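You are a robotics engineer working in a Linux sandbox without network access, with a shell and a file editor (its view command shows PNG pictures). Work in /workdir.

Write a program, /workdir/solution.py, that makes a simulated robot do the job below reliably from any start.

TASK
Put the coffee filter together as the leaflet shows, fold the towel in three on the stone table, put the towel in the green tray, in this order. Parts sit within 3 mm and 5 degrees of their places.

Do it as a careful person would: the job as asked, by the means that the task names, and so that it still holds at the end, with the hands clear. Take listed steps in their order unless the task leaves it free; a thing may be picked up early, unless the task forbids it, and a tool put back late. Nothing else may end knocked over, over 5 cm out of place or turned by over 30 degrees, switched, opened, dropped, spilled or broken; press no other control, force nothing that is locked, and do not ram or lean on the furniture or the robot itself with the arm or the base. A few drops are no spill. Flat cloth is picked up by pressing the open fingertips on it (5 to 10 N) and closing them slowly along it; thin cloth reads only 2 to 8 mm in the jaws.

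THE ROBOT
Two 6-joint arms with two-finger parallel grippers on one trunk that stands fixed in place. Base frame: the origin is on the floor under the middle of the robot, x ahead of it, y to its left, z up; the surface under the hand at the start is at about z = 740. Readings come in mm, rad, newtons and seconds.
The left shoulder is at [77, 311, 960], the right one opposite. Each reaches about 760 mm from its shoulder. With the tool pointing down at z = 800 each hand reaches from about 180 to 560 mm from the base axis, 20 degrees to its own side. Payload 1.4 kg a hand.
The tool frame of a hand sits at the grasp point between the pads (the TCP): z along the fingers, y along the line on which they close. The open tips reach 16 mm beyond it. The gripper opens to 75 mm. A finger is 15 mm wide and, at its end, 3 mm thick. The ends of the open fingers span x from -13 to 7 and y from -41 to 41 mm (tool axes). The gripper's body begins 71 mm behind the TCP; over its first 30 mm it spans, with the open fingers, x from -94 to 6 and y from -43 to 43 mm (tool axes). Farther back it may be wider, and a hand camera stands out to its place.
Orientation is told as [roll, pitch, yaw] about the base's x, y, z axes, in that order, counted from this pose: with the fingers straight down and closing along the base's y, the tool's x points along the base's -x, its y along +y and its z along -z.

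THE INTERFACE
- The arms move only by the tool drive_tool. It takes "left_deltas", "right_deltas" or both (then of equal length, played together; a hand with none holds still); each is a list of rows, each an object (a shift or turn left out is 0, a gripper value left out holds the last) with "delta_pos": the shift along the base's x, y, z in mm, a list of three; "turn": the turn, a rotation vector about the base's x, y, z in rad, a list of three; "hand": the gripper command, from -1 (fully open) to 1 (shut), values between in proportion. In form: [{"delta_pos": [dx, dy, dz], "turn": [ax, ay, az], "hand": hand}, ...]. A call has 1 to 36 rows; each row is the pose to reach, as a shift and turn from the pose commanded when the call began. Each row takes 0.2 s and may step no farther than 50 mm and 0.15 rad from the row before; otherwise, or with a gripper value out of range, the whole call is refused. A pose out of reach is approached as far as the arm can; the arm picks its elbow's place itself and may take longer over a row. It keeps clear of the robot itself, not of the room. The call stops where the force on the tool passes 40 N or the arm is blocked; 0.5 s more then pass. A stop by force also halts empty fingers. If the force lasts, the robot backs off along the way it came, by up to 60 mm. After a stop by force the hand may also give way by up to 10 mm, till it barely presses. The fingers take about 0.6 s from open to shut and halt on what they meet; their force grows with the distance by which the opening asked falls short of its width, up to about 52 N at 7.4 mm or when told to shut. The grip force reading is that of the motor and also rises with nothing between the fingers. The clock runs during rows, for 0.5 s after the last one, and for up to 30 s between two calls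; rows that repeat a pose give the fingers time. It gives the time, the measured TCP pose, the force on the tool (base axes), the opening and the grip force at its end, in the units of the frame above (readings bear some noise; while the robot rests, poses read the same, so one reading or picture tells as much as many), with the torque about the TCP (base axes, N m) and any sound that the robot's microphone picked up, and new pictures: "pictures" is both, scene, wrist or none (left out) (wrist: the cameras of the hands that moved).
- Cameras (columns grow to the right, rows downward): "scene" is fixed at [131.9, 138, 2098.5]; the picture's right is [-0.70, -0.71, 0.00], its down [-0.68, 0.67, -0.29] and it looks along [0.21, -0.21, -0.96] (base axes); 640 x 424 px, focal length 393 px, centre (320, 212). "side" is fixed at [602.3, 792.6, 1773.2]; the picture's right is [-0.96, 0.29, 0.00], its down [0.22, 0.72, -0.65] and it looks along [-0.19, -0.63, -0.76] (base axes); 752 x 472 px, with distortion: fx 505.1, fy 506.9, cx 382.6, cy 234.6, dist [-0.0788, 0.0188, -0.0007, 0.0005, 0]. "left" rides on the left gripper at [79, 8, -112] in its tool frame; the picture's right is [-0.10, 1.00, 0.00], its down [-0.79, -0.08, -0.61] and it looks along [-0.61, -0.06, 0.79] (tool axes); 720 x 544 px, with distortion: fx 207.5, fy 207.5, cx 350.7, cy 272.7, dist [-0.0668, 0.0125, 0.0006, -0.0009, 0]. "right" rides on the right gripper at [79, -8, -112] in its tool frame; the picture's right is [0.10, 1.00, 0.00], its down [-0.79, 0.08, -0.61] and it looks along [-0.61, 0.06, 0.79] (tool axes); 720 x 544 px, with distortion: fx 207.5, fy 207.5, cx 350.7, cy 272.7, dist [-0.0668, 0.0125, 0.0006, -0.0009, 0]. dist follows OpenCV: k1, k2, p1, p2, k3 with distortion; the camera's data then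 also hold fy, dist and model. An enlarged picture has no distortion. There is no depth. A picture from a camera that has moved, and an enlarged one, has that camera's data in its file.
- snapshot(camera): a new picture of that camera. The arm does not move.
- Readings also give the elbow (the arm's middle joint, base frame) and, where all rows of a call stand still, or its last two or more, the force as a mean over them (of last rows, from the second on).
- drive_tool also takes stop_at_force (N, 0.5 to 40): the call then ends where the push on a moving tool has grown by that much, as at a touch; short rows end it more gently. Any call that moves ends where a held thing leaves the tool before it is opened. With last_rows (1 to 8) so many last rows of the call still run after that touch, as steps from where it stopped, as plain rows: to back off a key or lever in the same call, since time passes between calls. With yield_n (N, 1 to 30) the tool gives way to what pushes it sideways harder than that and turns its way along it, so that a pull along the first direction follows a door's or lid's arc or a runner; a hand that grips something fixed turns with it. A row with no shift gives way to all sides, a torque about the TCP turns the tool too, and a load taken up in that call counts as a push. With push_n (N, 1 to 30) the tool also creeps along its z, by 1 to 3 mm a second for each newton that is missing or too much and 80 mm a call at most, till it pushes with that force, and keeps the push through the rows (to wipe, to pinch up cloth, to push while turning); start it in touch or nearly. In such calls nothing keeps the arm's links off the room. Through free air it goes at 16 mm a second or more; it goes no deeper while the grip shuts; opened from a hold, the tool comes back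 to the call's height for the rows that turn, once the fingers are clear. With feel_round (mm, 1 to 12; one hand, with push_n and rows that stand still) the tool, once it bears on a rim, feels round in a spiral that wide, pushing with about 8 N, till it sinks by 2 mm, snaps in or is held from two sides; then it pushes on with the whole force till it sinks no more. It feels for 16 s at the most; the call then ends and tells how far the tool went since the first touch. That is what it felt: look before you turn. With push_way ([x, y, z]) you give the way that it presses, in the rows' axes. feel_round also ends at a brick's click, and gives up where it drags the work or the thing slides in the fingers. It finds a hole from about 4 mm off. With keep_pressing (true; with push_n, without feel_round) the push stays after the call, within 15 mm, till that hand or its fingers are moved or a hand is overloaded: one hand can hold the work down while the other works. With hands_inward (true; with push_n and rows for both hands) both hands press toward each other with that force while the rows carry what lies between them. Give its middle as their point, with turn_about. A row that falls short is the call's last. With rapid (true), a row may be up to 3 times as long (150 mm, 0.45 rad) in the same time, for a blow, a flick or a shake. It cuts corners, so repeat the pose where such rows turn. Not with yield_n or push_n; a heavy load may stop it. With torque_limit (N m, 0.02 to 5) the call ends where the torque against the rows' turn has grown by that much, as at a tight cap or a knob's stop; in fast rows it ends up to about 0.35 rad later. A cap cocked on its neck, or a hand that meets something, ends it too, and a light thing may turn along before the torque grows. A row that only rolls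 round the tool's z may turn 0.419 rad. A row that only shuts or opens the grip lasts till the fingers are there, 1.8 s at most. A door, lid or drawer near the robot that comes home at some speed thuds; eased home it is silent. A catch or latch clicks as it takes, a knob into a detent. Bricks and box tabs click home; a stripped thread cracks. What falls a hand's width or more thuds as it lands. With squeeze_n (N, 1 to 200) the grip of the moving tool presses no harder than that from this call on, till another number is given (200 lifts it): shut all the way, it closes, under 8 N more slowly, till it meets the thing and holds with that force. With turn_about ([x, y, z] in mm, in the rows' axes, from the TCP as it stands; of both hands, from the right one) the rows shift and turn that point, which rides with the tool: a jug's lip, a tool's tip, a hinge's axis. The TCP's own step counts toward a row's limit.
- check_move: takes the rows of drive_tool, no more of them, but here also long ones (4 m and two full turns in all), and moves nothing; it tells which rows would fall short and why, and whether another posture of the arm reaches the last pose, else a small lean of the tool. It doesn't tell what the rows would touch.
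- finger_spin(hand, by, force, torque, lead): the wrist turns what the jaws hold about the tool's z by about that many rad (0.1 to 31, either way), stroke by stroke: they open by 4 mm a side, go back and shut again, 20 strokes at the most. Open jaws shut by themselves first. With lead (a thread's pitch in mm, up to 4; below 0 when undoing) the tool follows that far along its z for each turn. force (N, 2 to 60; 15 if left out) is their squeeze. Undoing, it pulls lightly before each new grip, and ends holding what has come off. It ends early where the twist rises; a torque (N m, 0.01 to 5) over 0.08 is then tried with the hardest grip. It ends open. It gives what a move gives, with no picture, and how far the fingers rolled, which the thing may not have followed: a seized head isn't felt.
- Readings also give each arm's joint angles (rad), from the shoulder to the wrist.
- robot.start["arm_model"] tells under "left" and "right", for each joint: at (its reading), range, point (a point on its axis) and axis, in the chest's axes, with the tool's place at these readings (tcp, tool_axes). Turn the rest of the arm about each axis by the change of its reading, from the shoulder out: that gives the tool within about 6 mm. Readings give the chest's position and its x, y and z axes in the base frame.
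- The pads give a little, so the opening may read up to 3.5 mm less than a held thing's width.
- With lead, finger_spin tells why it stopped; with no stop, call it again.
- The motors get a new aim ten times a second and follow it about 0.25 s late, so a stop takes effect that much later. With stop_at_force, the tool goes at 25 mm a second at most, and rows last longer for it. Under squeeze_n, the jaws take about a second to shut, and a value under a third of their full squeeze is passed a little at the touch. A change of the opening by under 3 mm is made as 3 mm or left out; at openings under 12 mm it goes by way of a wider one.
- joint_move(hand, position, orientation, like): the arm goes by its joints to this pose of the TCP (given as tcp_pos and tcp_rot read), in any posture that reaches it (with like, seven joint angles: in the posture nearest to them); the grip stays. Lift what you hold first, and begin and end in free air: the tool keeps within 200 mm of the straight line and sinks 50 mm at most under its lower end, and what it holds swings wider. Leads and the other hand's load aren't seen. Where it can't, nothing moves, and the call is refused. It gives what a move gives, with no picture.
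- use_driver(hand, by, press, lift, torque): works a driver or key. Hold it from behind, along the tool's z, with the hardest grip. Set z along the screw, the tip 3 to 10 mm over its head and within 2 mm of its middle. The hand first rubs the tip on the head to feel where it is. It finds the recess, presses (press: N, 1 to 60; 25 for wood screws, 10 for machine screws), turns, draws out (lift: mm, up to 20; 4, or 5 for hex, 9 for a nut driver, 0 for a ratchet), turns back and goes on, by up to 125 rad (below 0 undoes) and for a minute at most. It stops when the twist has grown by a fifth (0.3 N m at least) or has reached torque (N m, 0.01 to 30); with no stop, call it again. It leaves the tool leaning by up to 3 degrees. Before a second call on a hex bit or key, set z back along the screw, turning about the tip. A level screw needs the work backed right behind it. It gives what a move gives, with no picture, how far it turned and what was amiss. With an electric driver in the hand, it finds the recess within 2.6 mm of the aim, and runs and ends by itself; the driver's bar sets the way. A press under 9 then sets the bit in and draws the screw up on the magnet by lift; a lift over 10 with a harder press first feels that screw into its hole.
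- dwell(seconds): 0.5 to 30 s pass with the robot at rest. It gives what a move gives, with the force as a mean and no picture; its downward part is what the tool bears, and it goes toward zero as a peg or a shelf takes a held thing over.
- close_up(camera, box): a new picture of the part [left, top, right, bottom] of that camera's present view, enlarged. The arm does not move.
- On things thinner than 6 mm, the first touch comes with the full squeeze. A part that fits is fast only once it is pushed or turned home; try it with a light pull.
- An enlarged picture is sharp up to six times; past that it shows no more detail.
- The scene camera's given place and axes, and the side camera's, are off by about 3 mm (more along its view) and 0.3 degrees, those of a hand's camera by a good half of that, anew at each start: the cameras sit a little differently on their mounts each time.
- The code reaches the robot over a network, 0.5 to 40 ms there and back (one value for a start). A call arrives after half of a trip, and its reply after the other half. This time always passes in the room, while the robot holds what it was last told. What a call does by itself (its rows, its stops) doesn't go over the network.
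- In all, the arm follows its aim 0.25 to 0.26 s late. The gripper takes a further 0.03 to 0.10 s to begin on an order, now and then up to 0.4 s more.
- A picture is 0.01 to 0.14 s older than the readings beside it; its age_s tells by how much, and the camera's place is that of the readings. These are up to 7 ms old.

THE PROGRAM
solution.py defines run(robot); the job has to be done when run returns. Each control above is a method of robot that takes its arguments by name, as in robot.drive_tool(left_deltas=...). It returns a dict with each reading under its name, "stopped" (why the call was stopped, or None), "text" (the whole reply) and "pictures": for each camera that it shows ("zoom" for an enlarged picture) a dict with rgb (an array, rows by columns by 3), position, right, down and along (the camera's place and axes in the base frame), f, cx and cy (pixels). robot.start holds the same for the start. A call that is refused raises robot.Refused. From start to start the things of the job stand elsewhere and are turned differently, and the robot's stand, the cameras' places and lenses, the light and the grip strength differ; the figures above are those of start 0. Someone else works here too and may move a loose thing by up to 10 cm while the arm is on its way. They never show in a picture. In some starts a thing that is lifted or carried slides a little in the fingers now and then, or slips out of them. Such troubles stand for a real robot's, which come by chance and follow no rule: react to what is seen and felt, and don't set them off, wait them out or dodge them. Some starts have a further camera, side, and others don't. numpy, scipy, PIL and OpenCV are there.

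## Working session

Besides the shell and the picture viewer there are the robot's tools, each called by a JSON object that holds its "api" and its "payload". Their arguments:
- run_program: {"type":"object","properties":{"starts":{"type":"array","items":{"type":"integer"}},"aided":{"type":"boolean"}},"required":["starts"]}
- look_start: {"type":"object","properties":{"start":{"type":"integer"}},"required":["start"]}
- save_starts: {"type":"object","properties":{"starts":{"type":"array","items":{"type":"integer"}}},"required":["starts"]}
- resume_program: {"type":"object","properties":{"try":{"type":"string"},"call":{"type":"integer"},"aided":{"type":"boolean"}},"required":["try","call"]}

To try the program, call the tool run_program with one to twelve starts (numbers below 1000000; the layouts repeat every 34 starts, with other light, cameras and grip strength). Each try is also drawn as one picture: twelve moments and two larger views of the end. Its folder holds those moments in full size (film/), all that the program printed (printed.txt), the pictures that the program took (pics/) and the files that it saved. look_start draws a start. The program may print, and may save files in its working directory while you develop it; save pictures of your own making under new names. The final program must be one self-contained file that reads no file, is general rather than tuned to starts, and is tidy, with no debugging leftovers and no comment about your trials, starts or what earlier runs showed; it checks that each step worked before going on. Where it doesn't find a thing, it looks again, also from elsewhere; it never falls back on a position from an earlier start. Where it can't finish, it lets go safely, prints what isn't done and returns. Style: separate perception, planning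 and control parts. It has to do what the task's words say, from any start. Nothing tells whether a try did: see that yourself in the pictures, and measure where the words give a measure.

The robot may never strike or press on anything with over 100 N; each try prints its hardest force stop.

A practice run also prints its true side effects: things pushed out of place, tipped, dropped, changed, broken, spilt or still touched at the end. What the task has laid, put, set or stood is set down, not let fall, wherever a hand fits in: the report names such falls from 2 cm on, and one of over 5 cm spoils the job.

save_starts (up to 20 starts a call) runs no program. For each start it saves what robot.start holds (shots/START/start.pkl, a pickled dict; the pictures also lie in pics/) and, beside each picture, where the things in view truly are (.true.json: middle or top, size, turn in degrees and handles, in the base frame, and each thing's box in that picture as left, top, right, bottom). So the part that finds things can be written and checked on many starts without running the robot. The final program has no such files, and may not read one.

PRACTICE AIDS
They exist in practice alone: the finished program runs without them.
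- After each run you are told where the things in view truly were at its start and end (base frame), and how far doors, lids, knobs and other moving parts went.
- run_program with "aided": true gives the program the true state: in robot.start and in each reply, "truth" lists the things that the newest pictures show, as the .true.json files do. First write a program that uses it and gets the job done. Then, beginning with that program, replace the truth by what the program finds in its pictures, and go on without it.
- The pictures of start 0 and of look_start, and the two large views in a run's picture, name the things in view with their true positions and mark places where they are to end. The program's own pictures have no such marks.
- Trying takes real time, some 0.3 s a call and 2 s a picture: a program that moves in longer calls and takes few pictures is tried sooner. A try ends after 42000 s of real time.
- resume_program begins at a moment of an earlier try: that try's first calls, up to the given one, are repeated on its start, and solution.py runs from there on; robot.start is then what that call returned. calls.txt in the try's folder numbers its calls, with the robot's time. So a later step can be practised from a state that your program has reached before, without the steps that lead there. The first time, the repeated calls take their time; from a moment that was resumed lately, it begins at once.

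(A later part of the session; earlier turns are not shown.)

```bash
cd /workdir; cat src/fb_plan_towel.py src/fc_plan_tray.py
```

```text
# ======================================================================== planning: the towel

THIRD = TOWEL_LENGTH / 3
CORNER_HANG_Z, HEM_HANG_Z = TABLE_Z + 470, TABLE_Z + TOWEL_LENGTH + 5
NEAR, NARROW, SHORT_SPAN = -2 * THIRD, 195.0, TOWEL_WIDTH + 25
OTHER = {"left": "right", "right": "left"}


def hang_depth(span):
    """How far the towel hangs from two corners held this far apart."""
    return TOWEL_LENGTH if span < SHORT_SPAN else TOWEL_LENGTH * TOWEL_WIDTH / (span + 45)


class Pinch:
    """A pinch at the towel's outline.

    The inner finger lands on the cloth and stays there; the outer one lands beside the cloth, a little
    lower, and sweeps the edge up against it. A narrow tip is taken between both fingers.
    """

    GAP, BITE, INSET = 8.0, 28.0, 16.0

    def __init__(self, edge, yaw):
        self.edge, self.yaw = edge, yaw
        jaws = left_of(heading(yaw))
        if abs(edge.outward @ jaws) < 0.6:
            self.width, self.roll, self.sweep, self.xy = 62.0, 0.0, np.zeros(2), edge.point - 28 * edge.outward
        else:
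            outer, thick = np.sign(edge.outward @ jaws), edge.layers > 1
            bite = self.BITE if edge.flat else 42.0 if thick else 40.0
            self.width, self.roll = self.GAP + bite, -outer * (0.22 if thick else 0.06)
            self.sweep = -outer * jaws * self.width / 2 * (edge.flat or thick)
            self.xy = edge.point - outer * jaws * (bite - self.GAP) / 2
            if edge.flat:
                self.xy = self.xy - edge.body * (STRIPE_INSET - self.INSET)

    def shifted(self, way):
        other = copy.copy(self)
        other.xy = self.xy + way
        return other

    def again(self):
        """The pinch for another try: farther into flat cloth, else as for an edge of several layers."""
        if self.edge.flat:
            return self.shifted(-6 * self.edge.outward)
        other = Pinch(Edge(self.edge.point, self.edge.outward, layers=2), self.yaw)
        return other.shifted(self.xy - other.xy)

    def at(self, z):
        return stance(self.xy, z, self.yaw, self.roll)

    def way(self):
        return [self.at(z) for z in (TRAVEL_Z, TABLE_Z + 45, TABLE_Z + 8)]


class TowelPlanner:
    """Chooses where to take the towel, and its ways over the lane between the tray and the board."""

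    def __init__(self, room, rig):
        self.room, self.rig, self.arms = room, rig, rig.arms
        self.missed = []
        self.lane = self.find_lane()
        self.tail_lines = {side: self.lane and self.tail_line(side) for side in SIDES}

    def fits(self, ways, step=np.inf, gap=-np.inf):
        route = Route(self.room, self.arms, ways, step)
        return route.lack <= 0 and route.arm_gap > gap and (
            step == np.inf or route.arm_gap > 100 or self.rig.is_clear(route.paths()))

    def hold(self, side, xy, z, yaw):
        """The stance of a hand that carries cloth. Far to the side of its shoulder it leans, to reach farther."""
        aside = (xy - self.arms[side].kinematics.base) @ left_of(heading(yaw))
        return stance(xy, z, yaw, np.clip((aside - np.clip(aside, -330, 330)) / 300, -0.5, 0.5) * (z > TABLE_Z))

    def abreast(self, places, lane=None):
        """Ways of both hands side by side through places (along, aside, z, span)."""
        lane = lane or self.lane
        return {side: [self.hold(side, lane.point(along, aside + arm.sign * span / 2), z, lane.angle)
                       for along, aside, z, span in places] for side, arm in self.arms.items()}

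    def through(self, side, places):
        """A way of one hand through places (xy, z), facing away from its shoulder."""
        return {side: [stance(xy, z, self.arms[side].kinematics.bearing(xy)) for xy, z in places]}

    def first_fit(self, choices, step=np.inf):
        ways = next((ways for ways in choices if self.fits(ways, step)), None)
        if ways is None:
            raise Failure("the hands have no room to lay the towel")
        return ways

    def straight_lanes(self):
        """Strips between the tray and the board, each with its worth."""
        table, tray, board = self.room.table, self.room.tray, self.room.board
        along = np.arange(-2 * THIRD - 20, 21, 20.0)
        for far, aside, turn in itertools.product(range(45, 130, 20), range(-150, 151, 10), (0, -0.08, 0.08)):
            lane = Rect(table.point(far, aside), table.angle + turn, 0, 0)
            points = lane.point(along, 0 * along)
            width = 2 * min(tray.distance(points).min() + 12, board.distance(points).min() - 12)
            if width > TOWEL_WIDTH + 20 and abs(lane.middle[1]) < 260:
                drawback = 0.25 * abs(lane.middle[1]) + 200 * abs(turn) + 0.3 * abs(far - 85)
                yield min(width, 400) - drawback - max(lane.middle[0] - 575, 0), lane

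    def slanting_lanes(self):
        """The same for a robot that stands at a slant to the table: strips with room for the tray beyond them."""
        room = self.room
        for angle, *middle in itertools.product(np.arange(0, 0.51, 0.1), range(440, 561, 20), range(-280, 1, 20)):
            lane = Rect(middle, angle, 0, 0)
            towel = Rect(lane.point(10 - THIRD, 0), angle, 2 * THIRD + 20, TOWEL_WIDTH).outline()
            space = min(room.floor_space(towel).min() + 20,
                        room.tray_space(Rect(lane.point(-10, 0), angle + np.pi / 2, *TRAY_SIZE).outline()).min())
            if space > 0:
                yield min(space, 40) - 0.3 * max(norm(lane.middle - arm.kinematics.base) for arm in self.arms.values()), lane

    def find_lane(self):
        """The roomiest strip for the towel that both hands reach, or None. Its middle is where the far edge lies."""
        places = (45, 0, HEM_HANG_Z, NARROW), (10, 0, TABLE_Z, NARROW + 40), (-2 * THIRD, 0, TABLE_Z + 1, NARROW)
        for lanes in (self.straight_lanes, self.slanting_lanes):
            for _, lane in sorted(lanes(), key=by_worth, reverse=True)[:150]:
                if self.fits(self.abreast(places, lane)):
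                    return lane
        return None

    def pinches(self, side, edge, exact=False):
        """The pinches that this hand can make at an edge, the best first."""
        arm, found = self.arms[side], []
        bearing = arm.kinematics.bearing(edge.point)
        slants = {0: 0.0} if exact or edge.flat else {0: 0.0, 0.5: 0.5, -0.5: 0.5}
        if edge.flat and not exact:
            slants[0.5 * np.sign(edge.outward @ left_of(edge.body))] = 0.4
        if edge.breadth < 36 and not edge.flat:
            slants = {np.pi / 2: 0.0, np.pi / 2 + 0.4: 0.3, np.pi / 2 - 0.4: 0.3, 0: 0.6}
        for slant, flip in itertools.product(slants, (0, np.pi)):
            pinch = Pinch(edge, bearing + wrap(angle_of(edge.outward) - np.pi / 2 + slant + flip - bearing))
            fingers = pinch.xy + np.outer([-1, 1], left_of(heading(pinch.yaw))) * (pinch.width / 2 + 5)
            astride = np.ptp(np.sign(self.room.tray.distance(fingers))) > 0
            if abs(pinch.yaw - bearing) < 2.0 and self.room.finger_space(fingers).min() > 5 and not astride:
                route = Route(self.room, self.arms, {side: [pinch.at(TABLE_Z)]}, np.inf)
                if route.lack <= 0:
                    tilt = route.tilts[side][-1]
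                    skid = 22 * max(tilt - 0.15, 0) * heading(pinch.yaw)
                    found.append((tilt + slants[slant] + 0.2 * abs(pinch.yaw - bearing), pinch.shifted(-skid)))
        return [pinch for _, pinch in sorted(found, key=by_worth)]

    def pinch_at(self, side, edge, other=None):
        """The best pinch at an edge, or None. With the other hand's stance, one from which both can lift."""
        for pinch in self.pinches(side, edge):
            if self.fits({side: pinch.way()}, 60.0, 30.0) and (other is None or any(
                    map(self.fits, self.gathers({side: pinch.at(TABLE_Z), OTHER[side]: other}, HEM_HANG_Z, 215)))):
                return pinch
        return None

    def first_pinch(self, cloth):
        """The hand and the pinch most likely to take the towel by one corner alone."""
        def worth(choice):
            side, edge = choice
            striped = any(norm(corner.point - edge.point) < 40 for corner in cloth.corners)
            far = norm(edge.point - self.arms[side].kinematics.base)
            return (edge.flat + 0.4 * striped - edge.breadth / 40 + norm(edge.point - cloth.middle) / 150
                    - max(far - 520, 0) / 200 + 0.2 * (side == "left") - 3 * (self.tail_lines[side] is None)
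                    - sum(norm(edge.point - point) < 30 for point in self.missed))

        for side, edge in sorted(itertools.product(SIDES, cloth.tips), key=worth, reverse=True):
            pinch = self.pinch_at(side, edge)
            if pinch:
                return side, pinch
        raise Failure("no hand can take the towel where it lies")

    def hem(self, cloth, sense):
        """A short edge that shows whole and points away from the robot (sense 1) or toward it (-1), or None."""
        return next((hem for hem in cloth.hems
                     if sense * hem.frame.along @ self.lane.along > 0.8 and hem.overhang < 40), None)

    def side_pinches(self, edges, yaw):
        """The pinches that can be made together at the towel's left and right edges, with both hands facing one way."""
        pinches = {side: pinch for side, edge in edges.items() for pinch in self.pinches(side, edge, True)
                   if abs(wrap(pinch.yaw - yaw)) < 0.1}
        ways = {side: pinch.way() + [pinch.shifted(pinch.sweep).at(TABLE_Z)] for side, pinch in pinches.items()}
        return pinches if ways and self.fits(ways, 60.0) else {}

    def hem_pull(self, side, pinch):
        """The way on which one hand draws a hem by its corner to its place in the lane."""
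        goal = self.lane.point(-20, self.arms[side].sign * (TOWEL_WIDTH / 2 - Pinch.BITE))
        return {side: [self.hold(side, goal, TABLE_Z + 14, self.lane.angle)]}

    def gathers(self, stances, z, span):
        """Ways from these stances up and round till the hands stand abreast; they differ in when the hands turn."""
        left, right = (stances[side] for side in SIDES)
        middle, apart = (left + right)[:2] / 2, (left - right)[:2]
        turn = wrap(self.lane.angle + np.pi / 2 - angle_of(apart))
        level = max(left[2], right[2], TABLE_Z + 170)
        shares = (0.0, 0.2, 0.4, 0.6, 0.8, 1.0)
        for aside, *timing in itertools.product((0, -40, 40), *[(1.0, 0.3, 3.0)] * 2):
            ways = {}
            for (side, start), power in zip(stances.items(), timing):
                spread = self.arms[side].sign * unit(apart) * np.clip(NARROW - norm(apart), 0, 30) / 2
                ways[side] = [np.r_[start[:2] + spread, max(start[2], TABLE_Z + 70), start[3:]]]
                for u in shares:
                    width = max(norm(apart) + u * u * (span - norm(apart)), min(norm(apart) + 30 + 150 * u, NARROW))
                    half = heading(angle_of(apart) + u * turn) * width / 2
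                    xy = middle + u * (self.lane.point(-90, aside) - middle) + self.arms[side].sign * half
                    yaw = start[3] + u ** power * (self.lane.angle - start[3])
                    *place, lean = self.hold(side, xy, level + u * (z - level), yaw)
                    ways[side].append(np.r_[place, max(lean, (1 - u) * start[4], key=abs)])
            yield ways

    def lays(self, span):
        """Ways that lay the towel toward the robot from two holds this far apart."""
        depth = hang_depth(span)
        nears = NEAR + np.arange(-25 * (span < SHORT_SPAN), 61, 28)
        for near, low, aside, far in itertools.product(nears, (40, 100),
                                                       (0, -30, 30, -60, -90, -120), (130, 90, 45, 0)):
            if self.room.table.distance(self.lane.point(near, aside + span / 2)) < 25:
                yield self.abreast([(far, aside, TABLE_Z + depth + 20, span),
                                    (near, aside, TABLE_Z + max(depth - 270, low), span)])

    def forward_lays(self, span):
        """Ways that lay the towel away from the robot, hanging by a short edge."""
        for length, near in itertools.product((360, 330, 300), range(-300, -149, 20)):
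            yield self.abreast([(near, 0, HEM_HANG_Z + 15, span), (near + length, 0, TABLE_Z + 110, span)])

    def zigzag(self, hem, span):
        """The ways that fold the towel back to its near hem and forward again, a third each time."""
        frame = Rect(hem.frame.middle, hem.frame.angle + np.pi, 0, 0)
        places = (THIRD + 10, 228), (-5, 105), (35, 85), (80, 42), (THIRD - Pinch.INSET, 12)
        return {side: [self.hold(side, frame.point(along, sign * span / 2), TABLE_Z + height, wrap(frame.angle))
                       for along, height in places] for side, sign in zip(SIDES, (1, -1))}

    def leans(self, stances):
        """Ways in which the hands keep their holds but lean and turn outward, to leave room between them."""
        for leans in itertools.product((0.45, 0.25, 0.0), (-0.45, -0.25, 0.0)):
            yield {side: [np.r_[stances[side][:3], self.lane.angle + lean, -lean]] for side, lean in zip(SIDES, leans)}

    def lookouts(self, side, xy):
        """Places from which a free hand sees the table round a point."""
        arm = self.arms[side]
        for aside, back in ((40, 0), (80, 20), (120, 50), (160, 90), (200, 130)):
            spot = xy + arm.sign * aside * self.lane.across - back * heading(arm.kinematics.bearing(xy))
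            yield self.through(side, [(spot, TRAVEL_Z)])

    def asides(self, side):
        """Places over the robot's stand where a hand is swung outward, farther out of the scene camera's view."""
        arm = self.arms[side]
        return (self.through(side, [(arm.kinematics.base + 135 * heading(arm.sign * swing), TABLE_Z + 280)])
                for swing in (1.4, 1.1, 0.8, 0.25))

    def tail_line(self, side):
        """Where one hand can let the towel hang and where to it then draws it, away from the other hand; or None."""
        arm, lines = self.arms[side], []
        for along, aside, angle in itertools.product(range(-160, 41, 40), range(-150, 61, 30), np.arange(1.4, 3, 0.25)):
            first = self.lane.point(along, arm.sign * aside)
            last = first + 285 * heading(self.lane.angle + arm.sign * angle)
            points = np.linspace(first, last, 7)
            space = min(self.room.floor_space(points[:5]).min() + 20, self.room.post_space(points).min() - 50,
                        -self.room.table.distance(last) - 10)
            reach = max(norm(first - self.arms[OTHER[side]].kinematics.base), norm(first - arm.kinematics.base) - 90)
            if space > 0:
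                lines.append((2 * min(space, 100) - max(reach - 470, 0) - 20 * abs(angle - 2.1), first, last))
        for _, first, last in sorted(lines, key=by_worth, reverse=True)[:80]:
            if self.fits(self.through(side, [(first, CORNER_HANG_Z), (last, TABLE_Z + 250), (last, TABLE_Z + 30)])):
                return first, last
        return None

    def next_pinch(self, cloth, stances, ages):
        """With the towel laid out from both hands: the hand that is to take a new corner and its pinch, or None.

        Best is a corner of the upper layer that shares a short edge with the one in the other hand.
        A hold that has come to nothing several times may be on several layers, and is given up.
        """
        def worth(choice):
            side, edge = choice
            way = stances[OTHER[side]][:2] - edge.point
            partners = unit(way) @ edge.outward < -0.85 and abs(norm(way) - TOWEL_WIDTH + 50) < 70
            return partners + edge.corner + 2 * uncovered[edge] + 0.1 * ages[side] + norm(way) / 800

        uncovered = {edge: cloth.uncovered(edge) for edge in cloth.corners
                     if min(norm(edge.point - hold[:2]) for hold in stances.values()) > 100}
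        sides = [side for side in SIDES if ages[OTHER[side]] < max(3, ages[side] + 1)]
        for side, edge in sorted(itertools.product(sides, uncovered), key=worth, reverse=True):
            pinch = self.pinch_at(side, edge, stances[OTHER[side]])
            if pinch:
                return side, pinch
        return None

    def packet(self, cloth):
        """The rectangle of the folded towel, with its length pointing left and its width toward the robot."""
        box = cloth.box()
        return Rect(box.middle, self.lane.angle + np.pi / 2 + wrap(box.angle - self.lane.angle - np.pi / 2, np.pi),
                    box.length, box.width)

    @staticmethod
    def grip_inset(cloth, packet):
        """How far in from the far side of the folded towel the fingers cover both the lower fold and the upper hem."""
        stripe = max(cloth.stripes, key=lambda stripe: stripe.length)
        hem = packet.width / 2 + packet.local(stripe.middle)[1] - STRIPE_INSET
        fold = 0 if hem > 6 else max(1.2 * (packet.width - THIRD - 2), 0)
        return max(fold + 15, hem + 9)

    def draw_in(self, packet, inset, inward):
        """The pinches at the far corners of the folded towel, and the ways that draw it over the rim into the tray.

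        The bottom layer hangs on the fold that is held, and nothing leaves the ground by more than the rim needs.
        """
        tray = self.room.tray
        tray = Rect(tray.middle, packet.angle + wrap(tray.angle - packet.angle, np.pi), *TRAY_SIZE)
        edges = {side: Edge(packet.point(arm.sign * (packet.length / 2 - inward), inset - packet.width / 2),
                            arm.sign * packet.along, layers=3) for side, arm in self.arms.items()}
        pinches, ways = self.side_pinches(edges, packet.angle - np.pi / 2), {}
        for side, pinch in pinches.items():
            first = pinch.xy + pinch.sweep + 8 * edges[side].outward
            last = tray.point(packet.local(first)[0], packet.local(edges[side].point)[1] - 4)
            ways[side] = [stance(first + share * (last - first), TABLE_Z + height, pinch.yaw, (1 - share) * pinch.roll)
                          for share, height in ((0.04, 40), (0.25, 54), (0.75, 48), (1.0, 16))]
        return pinches, ways


# ======================================================================== planning: the tray and the board

class TrayErrand:
    """The tray's trip round the far right corner of the folded towel to just beyond it, and home again.

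    Only there do both hands reach it. The right hand slides it by its left rim, which comes to face the towel.
    """

    GAP = 28.0

    def __init__(self, tray, packet):
        self.home = Rect(tray.middle, packet.angle - np.pi / 2 + wrap(tray.angle - packet.angle + np.pi / 2, np.pi),
                         *TRAY_SIZE)
        self.pivot = packet.point(-packet.length / 2, -packet.width / 2)
        self.half_turned = (self.home.angle + packet.angle) / 2

    def dock(self, packet, room):
        """The tray's place beyond the towel, nearer to it or shifted to the right as far as the room asks."""
        docks = [Rect(packet.point(-aside, -(packet.width + TRAY_SIZE[1]) / 2 - gap), packet.angle, *TRAY_SIZE)
                 for aside in range(0, 81, 10) for gap in (self.GAP, self.GAP - 8)]
        return max(docks, key=lambda dock: min(room.tray_space(dock.outline()).min(), 18))

    def courses(self, tray, goal):
        """Series of places that lead the tray to a goal; they differ in how far back it is kept while it turns.

        A place is told by the tray's angle and by where the towel's corner lies in the tray's frame.
        """
        mean, beside = self.half_turned, TRAY_SIZE[1] / 2 + self.GAP
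        start = Rect(tray.middle, mean + wrap(tray.angle - mean, np.pi), *TRAY_SIZE)
        first, last = ((place.angle, *place.local(self.pivot)) for place in (start, goal))
        across, sense = max(first, last), 1 if last > first else -1
        turns = [[(mean, along, beside)] for along in (0, 30, -30, 60, -60, 90)]
        turns += [[(mean, half, beside), (across[0], full, across[2])][::sense]
                  for half, full in ((30, 0), (90, 90), (130, 130))]
        for stops in turns if abs(goal.angle - start.angle) > 0.6 else [[]]:
            legs = [np.linspace(a, b, 5)[1:] for a, b in zip([first] + stops, stops + [last])]
            yield [Rect(Rect(self.pivot, angle, 0, 0).point(-along, -aside), angle, *TRAY_SIZE)
                   for angle, along, aside in np.concatenate([[first]] + legs)]

    def way(self, planner, goal):
        """The stances of the hand that slides the tray to a goal with the least tilt, or None."""
        room, choices = planner.room, []
        for course in self.courses(room.tray, goal):
            space = room.tray_space(np.array([place.outline() for place in course[2:-1]])).min()
            for grip in (0, -40, -80, 40, -120, 90, 135) if space > 0 else ():
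                way = [stance(place.point(grip, TRAY_SIZE[1] / 2 - 1.5), TRAY_FLOOR_Z + 6, place.angle)
                       for place in course]
                route = Route(room, planner.arms, {"right": way}, np.inf)
                if route.lack <= 0:
                    choices.append((abs(route.tilts["right"]).max() + abs(grip) / 300 - min(space, 45) / 100, way))
        for _, way in sorted(choices, key=by_worth):
            if planner.fits({"right": [at_height(way[0], TRAVEL_Z)] + way}, 60.0):
                return way
        return None


def board_way(planner, board, goal):
    """The way on which the right hand's fingertips push the board sideways to a goal, or None.

    Where they cannot get behind it, they drag it by its top. They keep as near to the stack's weight as they may.
    """
    table, half = planner.room.table, BOARD_SIZE[1] / 2
    board, goal = (Rect(place.middle, table.angle + wrap(place.angle - table.angle, np.pi), *BOARD_SIZE)
                   for place in (board, goal))
    sense, stack = np.sign(board.local(goal.middle)[1]), board.local(planner.room.posts[0])[0]
    contacts = (-sense * (half + 22), -sense * (half + 4), TABLE_Z), (-40, 20 * sense - 40, BOARD_Z)
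    for (first, last, z), gap in itertools.product(contacts, (100, 115, 130)):
        way = [stance(place.point(stack - np.copysign(gap, stack), across), z, place.angle + np.pi / 2)
               for place, across in ((board, first), (goal, last))]
        if planner.fits({"right": way}):
            return way
    return None


def board_aside(planner):
    """The place farthest to the left to which the board can be pushed and from which it can be fetched back."""
    board, table = planner.room.board, planner.room.table
    places = (Rect(board.middle + shift * table.across, board.angle, *BOARD_SIZE) for shift in range(185, 60, -15))
    return next((place for place in places if board_way(planner, board, place) and board_way(planner, place, board)),
                board)


def lies_at(place, goal, tolerance):
    """Whether a rectangle stands within so many mm of another all round."""
    return goal.distance(place.corners()).max() < tolerance
```

```bash
cd /workdir; cat src/f_plan.py src/fa_plan_filter.py
```

```text
# ======================================================================== planning: ways for the hands

CAMERA = np.array([79.0, 0.0, -112.0])
HAND_BALLS = np.array([(-3, 0, 5), (-25, 0, -30), (-42, 0, -114), CAMERA, (-44, 0, -150), (-44, 0, -200),
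                       (-44, 0, -240)], float)
BALL_RADII = np.array([30, 35, 65, 28, 42, 45, 45, 40, 40, 40, 40, 42], float)
SHADE_RADII = np.r_[BALL_RADII[:len(HAND_BALLS)], 60, 58, 55, 48, 42, 45, 45, 55, 70, 82]
TRAVEL_Z = 935.0


def arm_balls(arm, position, axes):
    """The middles of the balls that cover the hand, its camera and the forearm."""
    hand = position[..., None, :] + np.swapaxes(axes @ HAND_BALLS.T, -1, -2)
    return np.concatenate([hand, arm.kinematics.forearm(position, axes)], axis=-2)


def arm_gap(arms, poses):
    """The least gap between the arms in these poses; an arm without poses stays where it is."""
    left, right = (arm_balls(arms[side], *poses.get(side, arms[side].aim)) for side in SIDES)
    gaps = np.linalg.norm(left[..., None, :] - right[..., None, :, :], axis=-1) - BALL_RADII - BALL_RADII[:, None]
    return np.nanmin(gaps)


def behind_robot(arms, eye, xy):
    """Which points on the table these arms and their platform hide from an eye."""
    rays = at(xy, TABLE_Z) - eye
    x, y, _ = np.moveaxis(eye + rays * max(eye[2] - 850, 0) / (eye[2] - TABLE_Z), -1, 0)
    rays /= np.linalg.norm(rays, axis=-1, keepdims=True)
    hidden = (x < 160) & (abs(y) < 425)
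    for arm in arms:
        upper_arm = np.linspace(*arm.kinematics.chain(arm.angles)[2][1:3], 5)
        for ball, radius in zip(np.r_[arm_balls(arm, *arm.pose), upper_arm] - eye, SHADE_RADII):
            hidden |= rays @ ball > np.sqrt(ball @ ball - radius ** 2)
    return hidden


def outside(*excesses):
    """The distance from a box, given by how far a point lies beyond each of its faces."""
    excess = np.array(np.broadcast_arrays(*excesses))
    return np.linalg.norm(np.maximum(excess, 0), axis=0) + np.minimum(excess.max(axis=0), 0)


def table_frame(tray, board):
    """The part of the table that may be used. The tray and the board stand side by side along its front edge."""
    frame = Rect((tray.middle + board.middle) / 2, angle_of(board.middle - tray.middle) - np.pi / 2, 0, 0)
    return Rect(frame.point(65, 0), frame.angle, 500, norm(board.middle - tray.middle) + 500)


class Room:
    """The space on and over the table. Posts are what stands up from it: x, y, radius and top."""

    def __init__(self, table, tray, board, posts):
        self.table, self.tray, self.board, self.posts = table, tray, board, list(posts)

    def floor_space(self, xy):
        """How far points on the table are from its bounds and from all that stands on it."""
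        return np.min([-self.table.distance(xy), self.tray.distance(xy), self.board.distance(xy),
                       self.post_space(xy)], axis=0)

    def finger_space(self, xy):
        """The same for a fingertip, which may also go into the tray but keeps wider of its rim."""
        return np.min([-self.table.distance(xy), abs(self.tray.distance(xy) + 2) - 12, self.board.distance(xy),
                       self.post_space(xy)], axis=0)

    def tray_space(self, xy):
        """The same for the rim of the tray, which may go farther back beside the leaflet."""
        along, across = np.moveaxis(self.table.local(xy), -1, 0)
        return np.min([along + 275, 400 - along, self.table.width / 2 + 25 - abs(across),
                       outside(280 - along, -60 - across), self.board.distance(xy), self.post_space(xy) - 10], axis=0)

    def post_space(self, xy):
        return np.min([np.linalg.norm(xy[..., :2] - post[:2], axis=-1) - post[2] for post in self.posts], axis=0)

    def ball_space(self, arm, balls):
        """The least gap between an arm's balls and the table, leaflet, walls, own stand and posts."""
        x, y, z = np.moveaxis(balls, -1, 0)
        along, across = np.moveaxis(self.table.local(balls), -1, 0)
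        gaps = [z - TABLE_Z + 1000 * (np.arange(len(BALL_RADII)) < 2), 470 - along, outside(265 - along, z - 1020),
                across + self.table.width / 2 + 15, outside(x - 150, abs(y) - 420, z - 850)]
        for px, py, radius, top in self.posts + [(*arm.kinematics.base, 62.0, 1000.0)]:
            gaps.append(outside(np.hypot(x - px, y - py) - radius, z - top))
        return np.min(np.min(gaps, axis=0) - BALL_RADII, axis=-1)


def stance(xy, z, yaw, roll=0.0):
    """Where the fingertips are, and how the hand is turned and rolled; its tilt is left to the planner."""
    return np.array([xy[0], xy[1], z, yaw, roll], float)


def at_height(place, z):
    """A stance over or under another."""
    return np.r_[place[:2], z, place[3:]]


class Route:
    """Tool poses that take the fingertips of one or both hands, in step, through their stances.

    lack is the most by which a pose falls short of room or reach. With an endless step only the
    stances themselves are judged.
    """

    TILTS = np.arange(-0.5, 1.31, 0.05)
    MARGIN = 14.0

    def __init__(self, room, arms, ways, step=45.0, best_tilt=0.1):
        self.room, self.arms, self.best_tilt = room, arms, best_tilt
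        rows, first_tilts = {}, {}
        for side in ways:
            position, axes = arms[side].aim
            roll, pitch, yaw = angles_of(axes)
            rows[side], first_tilts[side] = [np.r_[position + axes @ FINGERTIP, yaw, roll]], -pitch
        for goals, size in zip(zip(*ways.values()), np.broadcast_to(step, len(next(iter(ways.values()))))):
            moves = [goal - rows[side][-1] for side, goal in zip(ways, goals)]
            count = int(np.ceil(max(max(norm(move[:3]) / size, 375 * norm(move[3:]) / size, 0.5) for move in moves)))
            for side, move in zip(ways, moves):
                rows[side] += [rows[side][-1] + move * (i + 1) / count for i in range(count)]
        self.poses, self.tilts, self.lack = {}, {}, 0.0
        for side in ways:
            self.choose_tilts(side, np.array(rows[side][1:]), first_tilts[side], 1000 / np.max(step))
        self.arm_gap = arm_gap(arms, self.poses)
        self.lack = max(self.lack, min(self.MARGIN + 3, arm_gap(arms, {}) - 3) - self.arm_gap)

    def choose_tilts(self, side, stances, first, stiffness):
        """The smoothest outward tilts near the best one with which the arm reaches the stances and keeps clear."""
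        arm = self.arms[side]
        axes = attitude(stances[:, 4:], -self.TILTS, stances[:, 3:4])
        positions = stances[:, None, :3] - axes @ FINGERTIP
        lack = np.nan_to_num(np.maximum(self.MARGIN - self.room.ball_space(arm, arm_balls(arm, positions, axes)), 0))
        lack += 3.0 * ~arm.reaches(positions, axes) + 100.0 * ~arm.reaches(positions, axes, 0.0)
        change = stiffness * (self.TILTS[:, None] - self.TILTS) ** 2
        total, links = stiffness * (self.TILTS - first) ** 2, []
        for cost in 10 * lack + abs(self.TILTS - self.best_tilt):
            links.append(np.argmin(total + change, axis=1))
            total = np.min(total + change, axis=1) + cost
        chosen = [int(total.argmin())]
        for link in links[:0:-1]:
            chosen.insert(0, link[chosen[0]])
        index = np.arange(len(stances)), np.array(chosen)
        self.poses[side], self.tilts[side] = (positions[index], axes[index]), self.TILTS[chosen]
        self.lack = max(self.lack, float(lack[index].max()))

    def paths(self, openings=None):
        return {side: [(p, r, openings and openings[side]) for p, r in zip(*poses)]
                for side, poses in self.poses.items()}


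# ======================================================================== planning: the filter

PAD = np.array([-2.0, 0.0, 9.0])
CLEARANCE = 35.0
PLATFORM_X, PLATFORM_Z = 175.0, 858.0


def jaw_width(kind):
    return min(kind.grip_width + 22, FULL_OPENING)


def slips(held):
    """Where a part, given in the tool's frame, may be after it has slid or swung between the pads."""
    slides = np.arange(0, held.kind.height - held.kind.grip_level + 4, 7)
    for slide, swing in itertools.product(slides, (0, -0.25, 0.25, -0.5, 0.5)):
        turn = rotation([0, swing, 0])
        yield held.moved(turn, PAD - turn @ (PAD + slide * held.axis))


def is_firm(held):
    """Whether a part, given in the tool's frame, still lies deep enough between the pads."""
    kind = held.kind
    return (PAD - held.point(kind.grip_level)) @ held.axis < min(kind.height - kind.grip_level + 0.5, 9)


def post_gap(points, posts):
    """The distance of points from the posts and from the robot's platform."""
    x, y, z = np.moveaxis(points, -1, 0)
    gaps = [outside(np.hypot(x - px, y - py) - radius, z - top) for px, py, radius, top in posts]
    return np.min(gaps + [outside(x - PLATFORM_X, z - PLATFORM_Z)], axis=0)


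def hand_gap(position, axes, opening, posts):
    """The least gap round a hand with its jaws at this opening."""
    half = opening / 2
    balls = np.array([(-3, half + 1, 9, 8), (-5, half + 2, -10, 11), (-10, half + 2, -38, 17), (-22, half + 2, -22, 12),
                      (-45, half + 2, -48, 16), (-20, 25, -88, 24), (-72, 25, -88, 24), (-42, 0, -125, 62),
                      (*CAMERA, 28)])
    balls = np.r_[balls, balls * [1, -1, 1, 1]]
    middles = position[..., None, :] + np.swapaxes(axes @ balls[:, :3].T, -1, -2)
    return np.min(post_gap(middles, posts) - balls[:, 3], axis=-1)


def in_sight(position, axes, point, posts):
    """Whether the camera of a hand in this pose has a free view of a point."""
    eye = position + axes @ CAMERA
    ray = point + (eye - point)[..., None, :] * np.linspace(0.1, 0.9, 17)[:, None]
    return post_gap(ray, [post for post in posts if norm(point[:2] - post[:2]) > 20]).min(axis=-1) > 3


class FilterPlanner:
    """Chooses the cup's site, and how the hand is turned to take and to set each part."""

    TILTS = np.arange(-0.6, 1.11, 0.1)[:, None]
    TURNS = np.linspace(-1.8, 1.8, 19)

    def __init__(self, room, arms):
        self.room, self.arms, self.board = room, arms, room.board
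        self.arm = min(arms.values(), key=lambda arm: norm(arm.kinematics.base - room.board.middle))

    def freedom(self, kind, grips, axes, others):
        """For each attitude, the room round a hand with its pads at these points; -inf where it has none."""
        worth, posts = [], [other.post() for other in others]
        for grip in grips:
            position = grip - axes @ PAD
            space = np.nan_to_num(self.room.ball_space(self.arm, arm_balls(self.arm, position, axes)))
            room = np.minimum(hand_gap(position, axes, jaw_width(kind), posts), space - 3)
            worth.append(np.where(self.arm.reaches(position, axes) & (room > 0), np.minimum(room, 12), -np.inf))
        return np.min(worth, axis=0)

    def holds(self, part, others, lift):
        """Hand attitudes on a part, by tilt and turn, and the worth of each from its seat up to lift."""
        yaws = self.arm.kinematics.bearing(part.centre) + self.TURNS
        axes = turn_onto(UP, part.axis) @ attitude(0.0, -self.TILTS, yaws)
        grips = [part.point(part.kind.grip_level + level) for level in (0.0, lift)]
        watched = in_sight(grips[1] - axes @ PAD, axes, part.centre, [other.post() for other in others])
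        return axes, (self.freedom(part.kind, grips, axes, others) + 6 * watched
                      - 20 * abs(self.TILTS - 0.3) - 2 * abs(self.TURNS))

    def grasps(self, part, goal, others):
        """Pairs of attitudes in which the hand takes a part and sets it in its goal, the best first."""
        under = [other for other in others if norm((other.centre - goal.centre)[:2]) < 20]
        entry = max([other.point(other.kind.height)[2] - goal.point(0)[2] for other in under] + [0.0])
        take, take_worth = self.holds(part, others, CLEARANCE)
        give, give_worth = self.holds(goal, [other for other in others if other not in under], entry + CLEARANCE)
        worth = take_worth + give_worth.max(axis=1, keepdims=True)
        if under:
            worth[(self.TILTS[:, 0] < 0.15) | (self.TILTS[:, 0] > (0.75 if part.kind is CHAMBER else 0.55))] = -np.inf
        order = zip(*np.unravel_index(np.argsort(-worth, axis=None), worth.shape))
        return [(take[i, j], give[i, give_worth[i].argmax()]) for i, j in order if np.isfinite(worth[i, j])]

    def rightings(self, part, others):
        """Moves that stand a fallen part up, the best first, then those that lay it across the arm's reach for that.

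        A move gives the attitudes in which the hand takes the part and sets it down, and where the pads then are.
        """
        kind, kinematics, moves = part.kind, self.arm.kinematics, []
        grip, tilts, turns = part.point(kind.grip_level), np.arange(-1.0, 1.01, 0.1)[:, None], np.linspace(-1.4, 1.4, 5)
        take_turns = wrap(angle_of(part.axis) + [0, np.pi] - kinematics.bearing(grip))
        takes = attitude(0.0, -tilts, kinematics.bearing(grip) + take_turns)
        take_worth = self.freedom(kind, [grip + rise * UP for rise in (0, 40, 80)], takes, others) - 6 * abs(tilts)
        tipping = np.arctan2(kind.radius, kind.grip_level)
        levels = kind.radius * np.sin(part.tilt), max(kind.grip_level, 20), kind.grip_level + 60
        for spot in [spot for spot in self.spots(part, others) if self.board.distance(spot.centre) < -32][::8]:
            gives = attitude(0.0, -tilts, kinematics.bearing(spot.centre) + turns)
            laid, stood = (self.freedom(kind, map(spot.point, levels[first:]), gives, others) - 6 * abs(tilts)
                           - abs(norm(spot.centre[:2] - kinematics.base) - 350) / 15 for first in (0, 1))
            for i, j in np.argwhere(np.isfinite(take_worth) & (abs(take_turns) < 2.0)):
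                lean = np.arccos(np.clip(gives[..., 2, :] @ (part.axis @ takes[i, j]), -1, 1))
                across = (abs(lean - part.tilt) < 0.05) & (abs(turns) > 1.3)
                worth = np.select([lean < 0.72 * tipping, across], [stood - 22 * lean / tipping, laid - 100], -np.inf)
                worth += take_worth[i, j] - 4 * abs(turns - take_turns[j])
                best = np.unravel_index(worth.argmax(), worth.shape)
                height = max(kind.grip_level * np.cos(lean[best]), 0) + kind.radius * np.sin(lean[best])
                moves.append((worth[best], takes[i, j], gives[best], spot.point(height)))
        return [move[1:] for move in sorted(moves, key=by_worth, reverse=True) if np.isfinite(move[0])]

    def ground(self, xy):
        return BOARD_Z if self.board.distance(xy) < 0 else TABLE_Z

    def standing(self, kind, xy):
        return Part(kind, at(xy, self.ground(xy) + kind.level))

    def likeness(self, part, foot):
        """How well a fit shows, and how well its height suits a part with its foot so high over the ground."""
        ground = part.point(0) - foot * UP
        on_board = (part.tilt < 0.07 or foot) and self.board.distance(ground) < 3
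        error = part.lowest - foot - (BOARD_Z if on_board else TABLE_Z)
        return part.seen - (error / 12) ** 2 - (part.tilt > 0.5)

    def stands_firm(self, cup):
        """Whether the cup stands level and clear of the board's edge, even if it is nudged outward."""
        outward = heading(self.arm.kinematics.bearing(cup.centre))
        edges = self.board.distance(cup.point(0)[:2] + np.outer([0, 10], outward))
        return cup.tilt < 0.06 and (edges.max() < -14 or edges.min() > 30)

    def can_build(self, cup, others):
        """Whether the hand can set the other parts on the cup where it stands, and see its rim meanwhile."""
        tilts, bearing = abs(self.TILTS[:, 0] - 0.35) < 0.2, self.arm.kinematics.bearing(cup.centre)
        near_rim = cup.centre - at(CUP.radius * heading(bearing), 0)
        return (self.stands_firm(cup) and in_sight(cup.centre + 70 * UP, attitude(0.0, -0.4, bearing), near_rim, [])
                and all(np.isfinite(self.holds(seated(kind, cup), others, CLEARANCE + 25)[1][tilts]).any()
                        for kind in (CHAMBER, LID)))

    def drawback(self, cup):
        """How far a site is from the arm's steadiest reach, and how much it is in the towel's way."""
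        xy = cup.point(0)[:2]
        lane_side = np.sign(self.board.local(self.room.tray.middle)[1])
        return max(abs(norm(xy - self.arm.kinematics.base) - 360) - 50, 0) + max(lane_side * self.board.local(xy)[1], 0)

    def spots(self, part, others):
        """A part as it would stand on the free spots of the board, the nearest or, for the cup, the best first."""
        def cost(spot):
            site = 8 * self.drawback(spot) - 2 * min(-self.board.distance(spot.centre), 35) if part.kind is CUP else 0
            return site + norm((spot.point(0) - part.point(0))[:2])

        spots = [self.standing(part.kind, xy) for xy in self.board.point(*np.mgrid[-125:126:8, -40:41:8].reshape(2, -1))
                 if all(norm(xy - other.post()[:2]) > other.post()[2] + part.post()[2] + 15 for other in others)]
        return sorted(spots, key=cost)

    def look_routes(self, point, z, others):
        """Routes to poses from which the hand's camera looks down on a point at a slant, from several sides."""
        bearing, posts = self.arm.kinematics.bearing(point), [other.post() for other in others]
        for turn in (0, 0.8, -0.8, 1.5, -1.5):
            for back in (10, 60, -30, 110):
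                way = [stance(point[:2] - back * heading(bearing + turn), z, bearing + turn)]
                route = Route(self.room, self.arms, {self.arm.side: way}, 45.0, 0.25)
                if route.lack <= 0 and in_sight(*(poses[-1] for poses in route.poses[self.arm.side]), point, posts):
                    yield route
                    break


def seated(kind, cup):
    """A part of this kind in its place on the cup."""
    return Part(kind, cup.point(kind.seat + kind.level), cup.axis)
```

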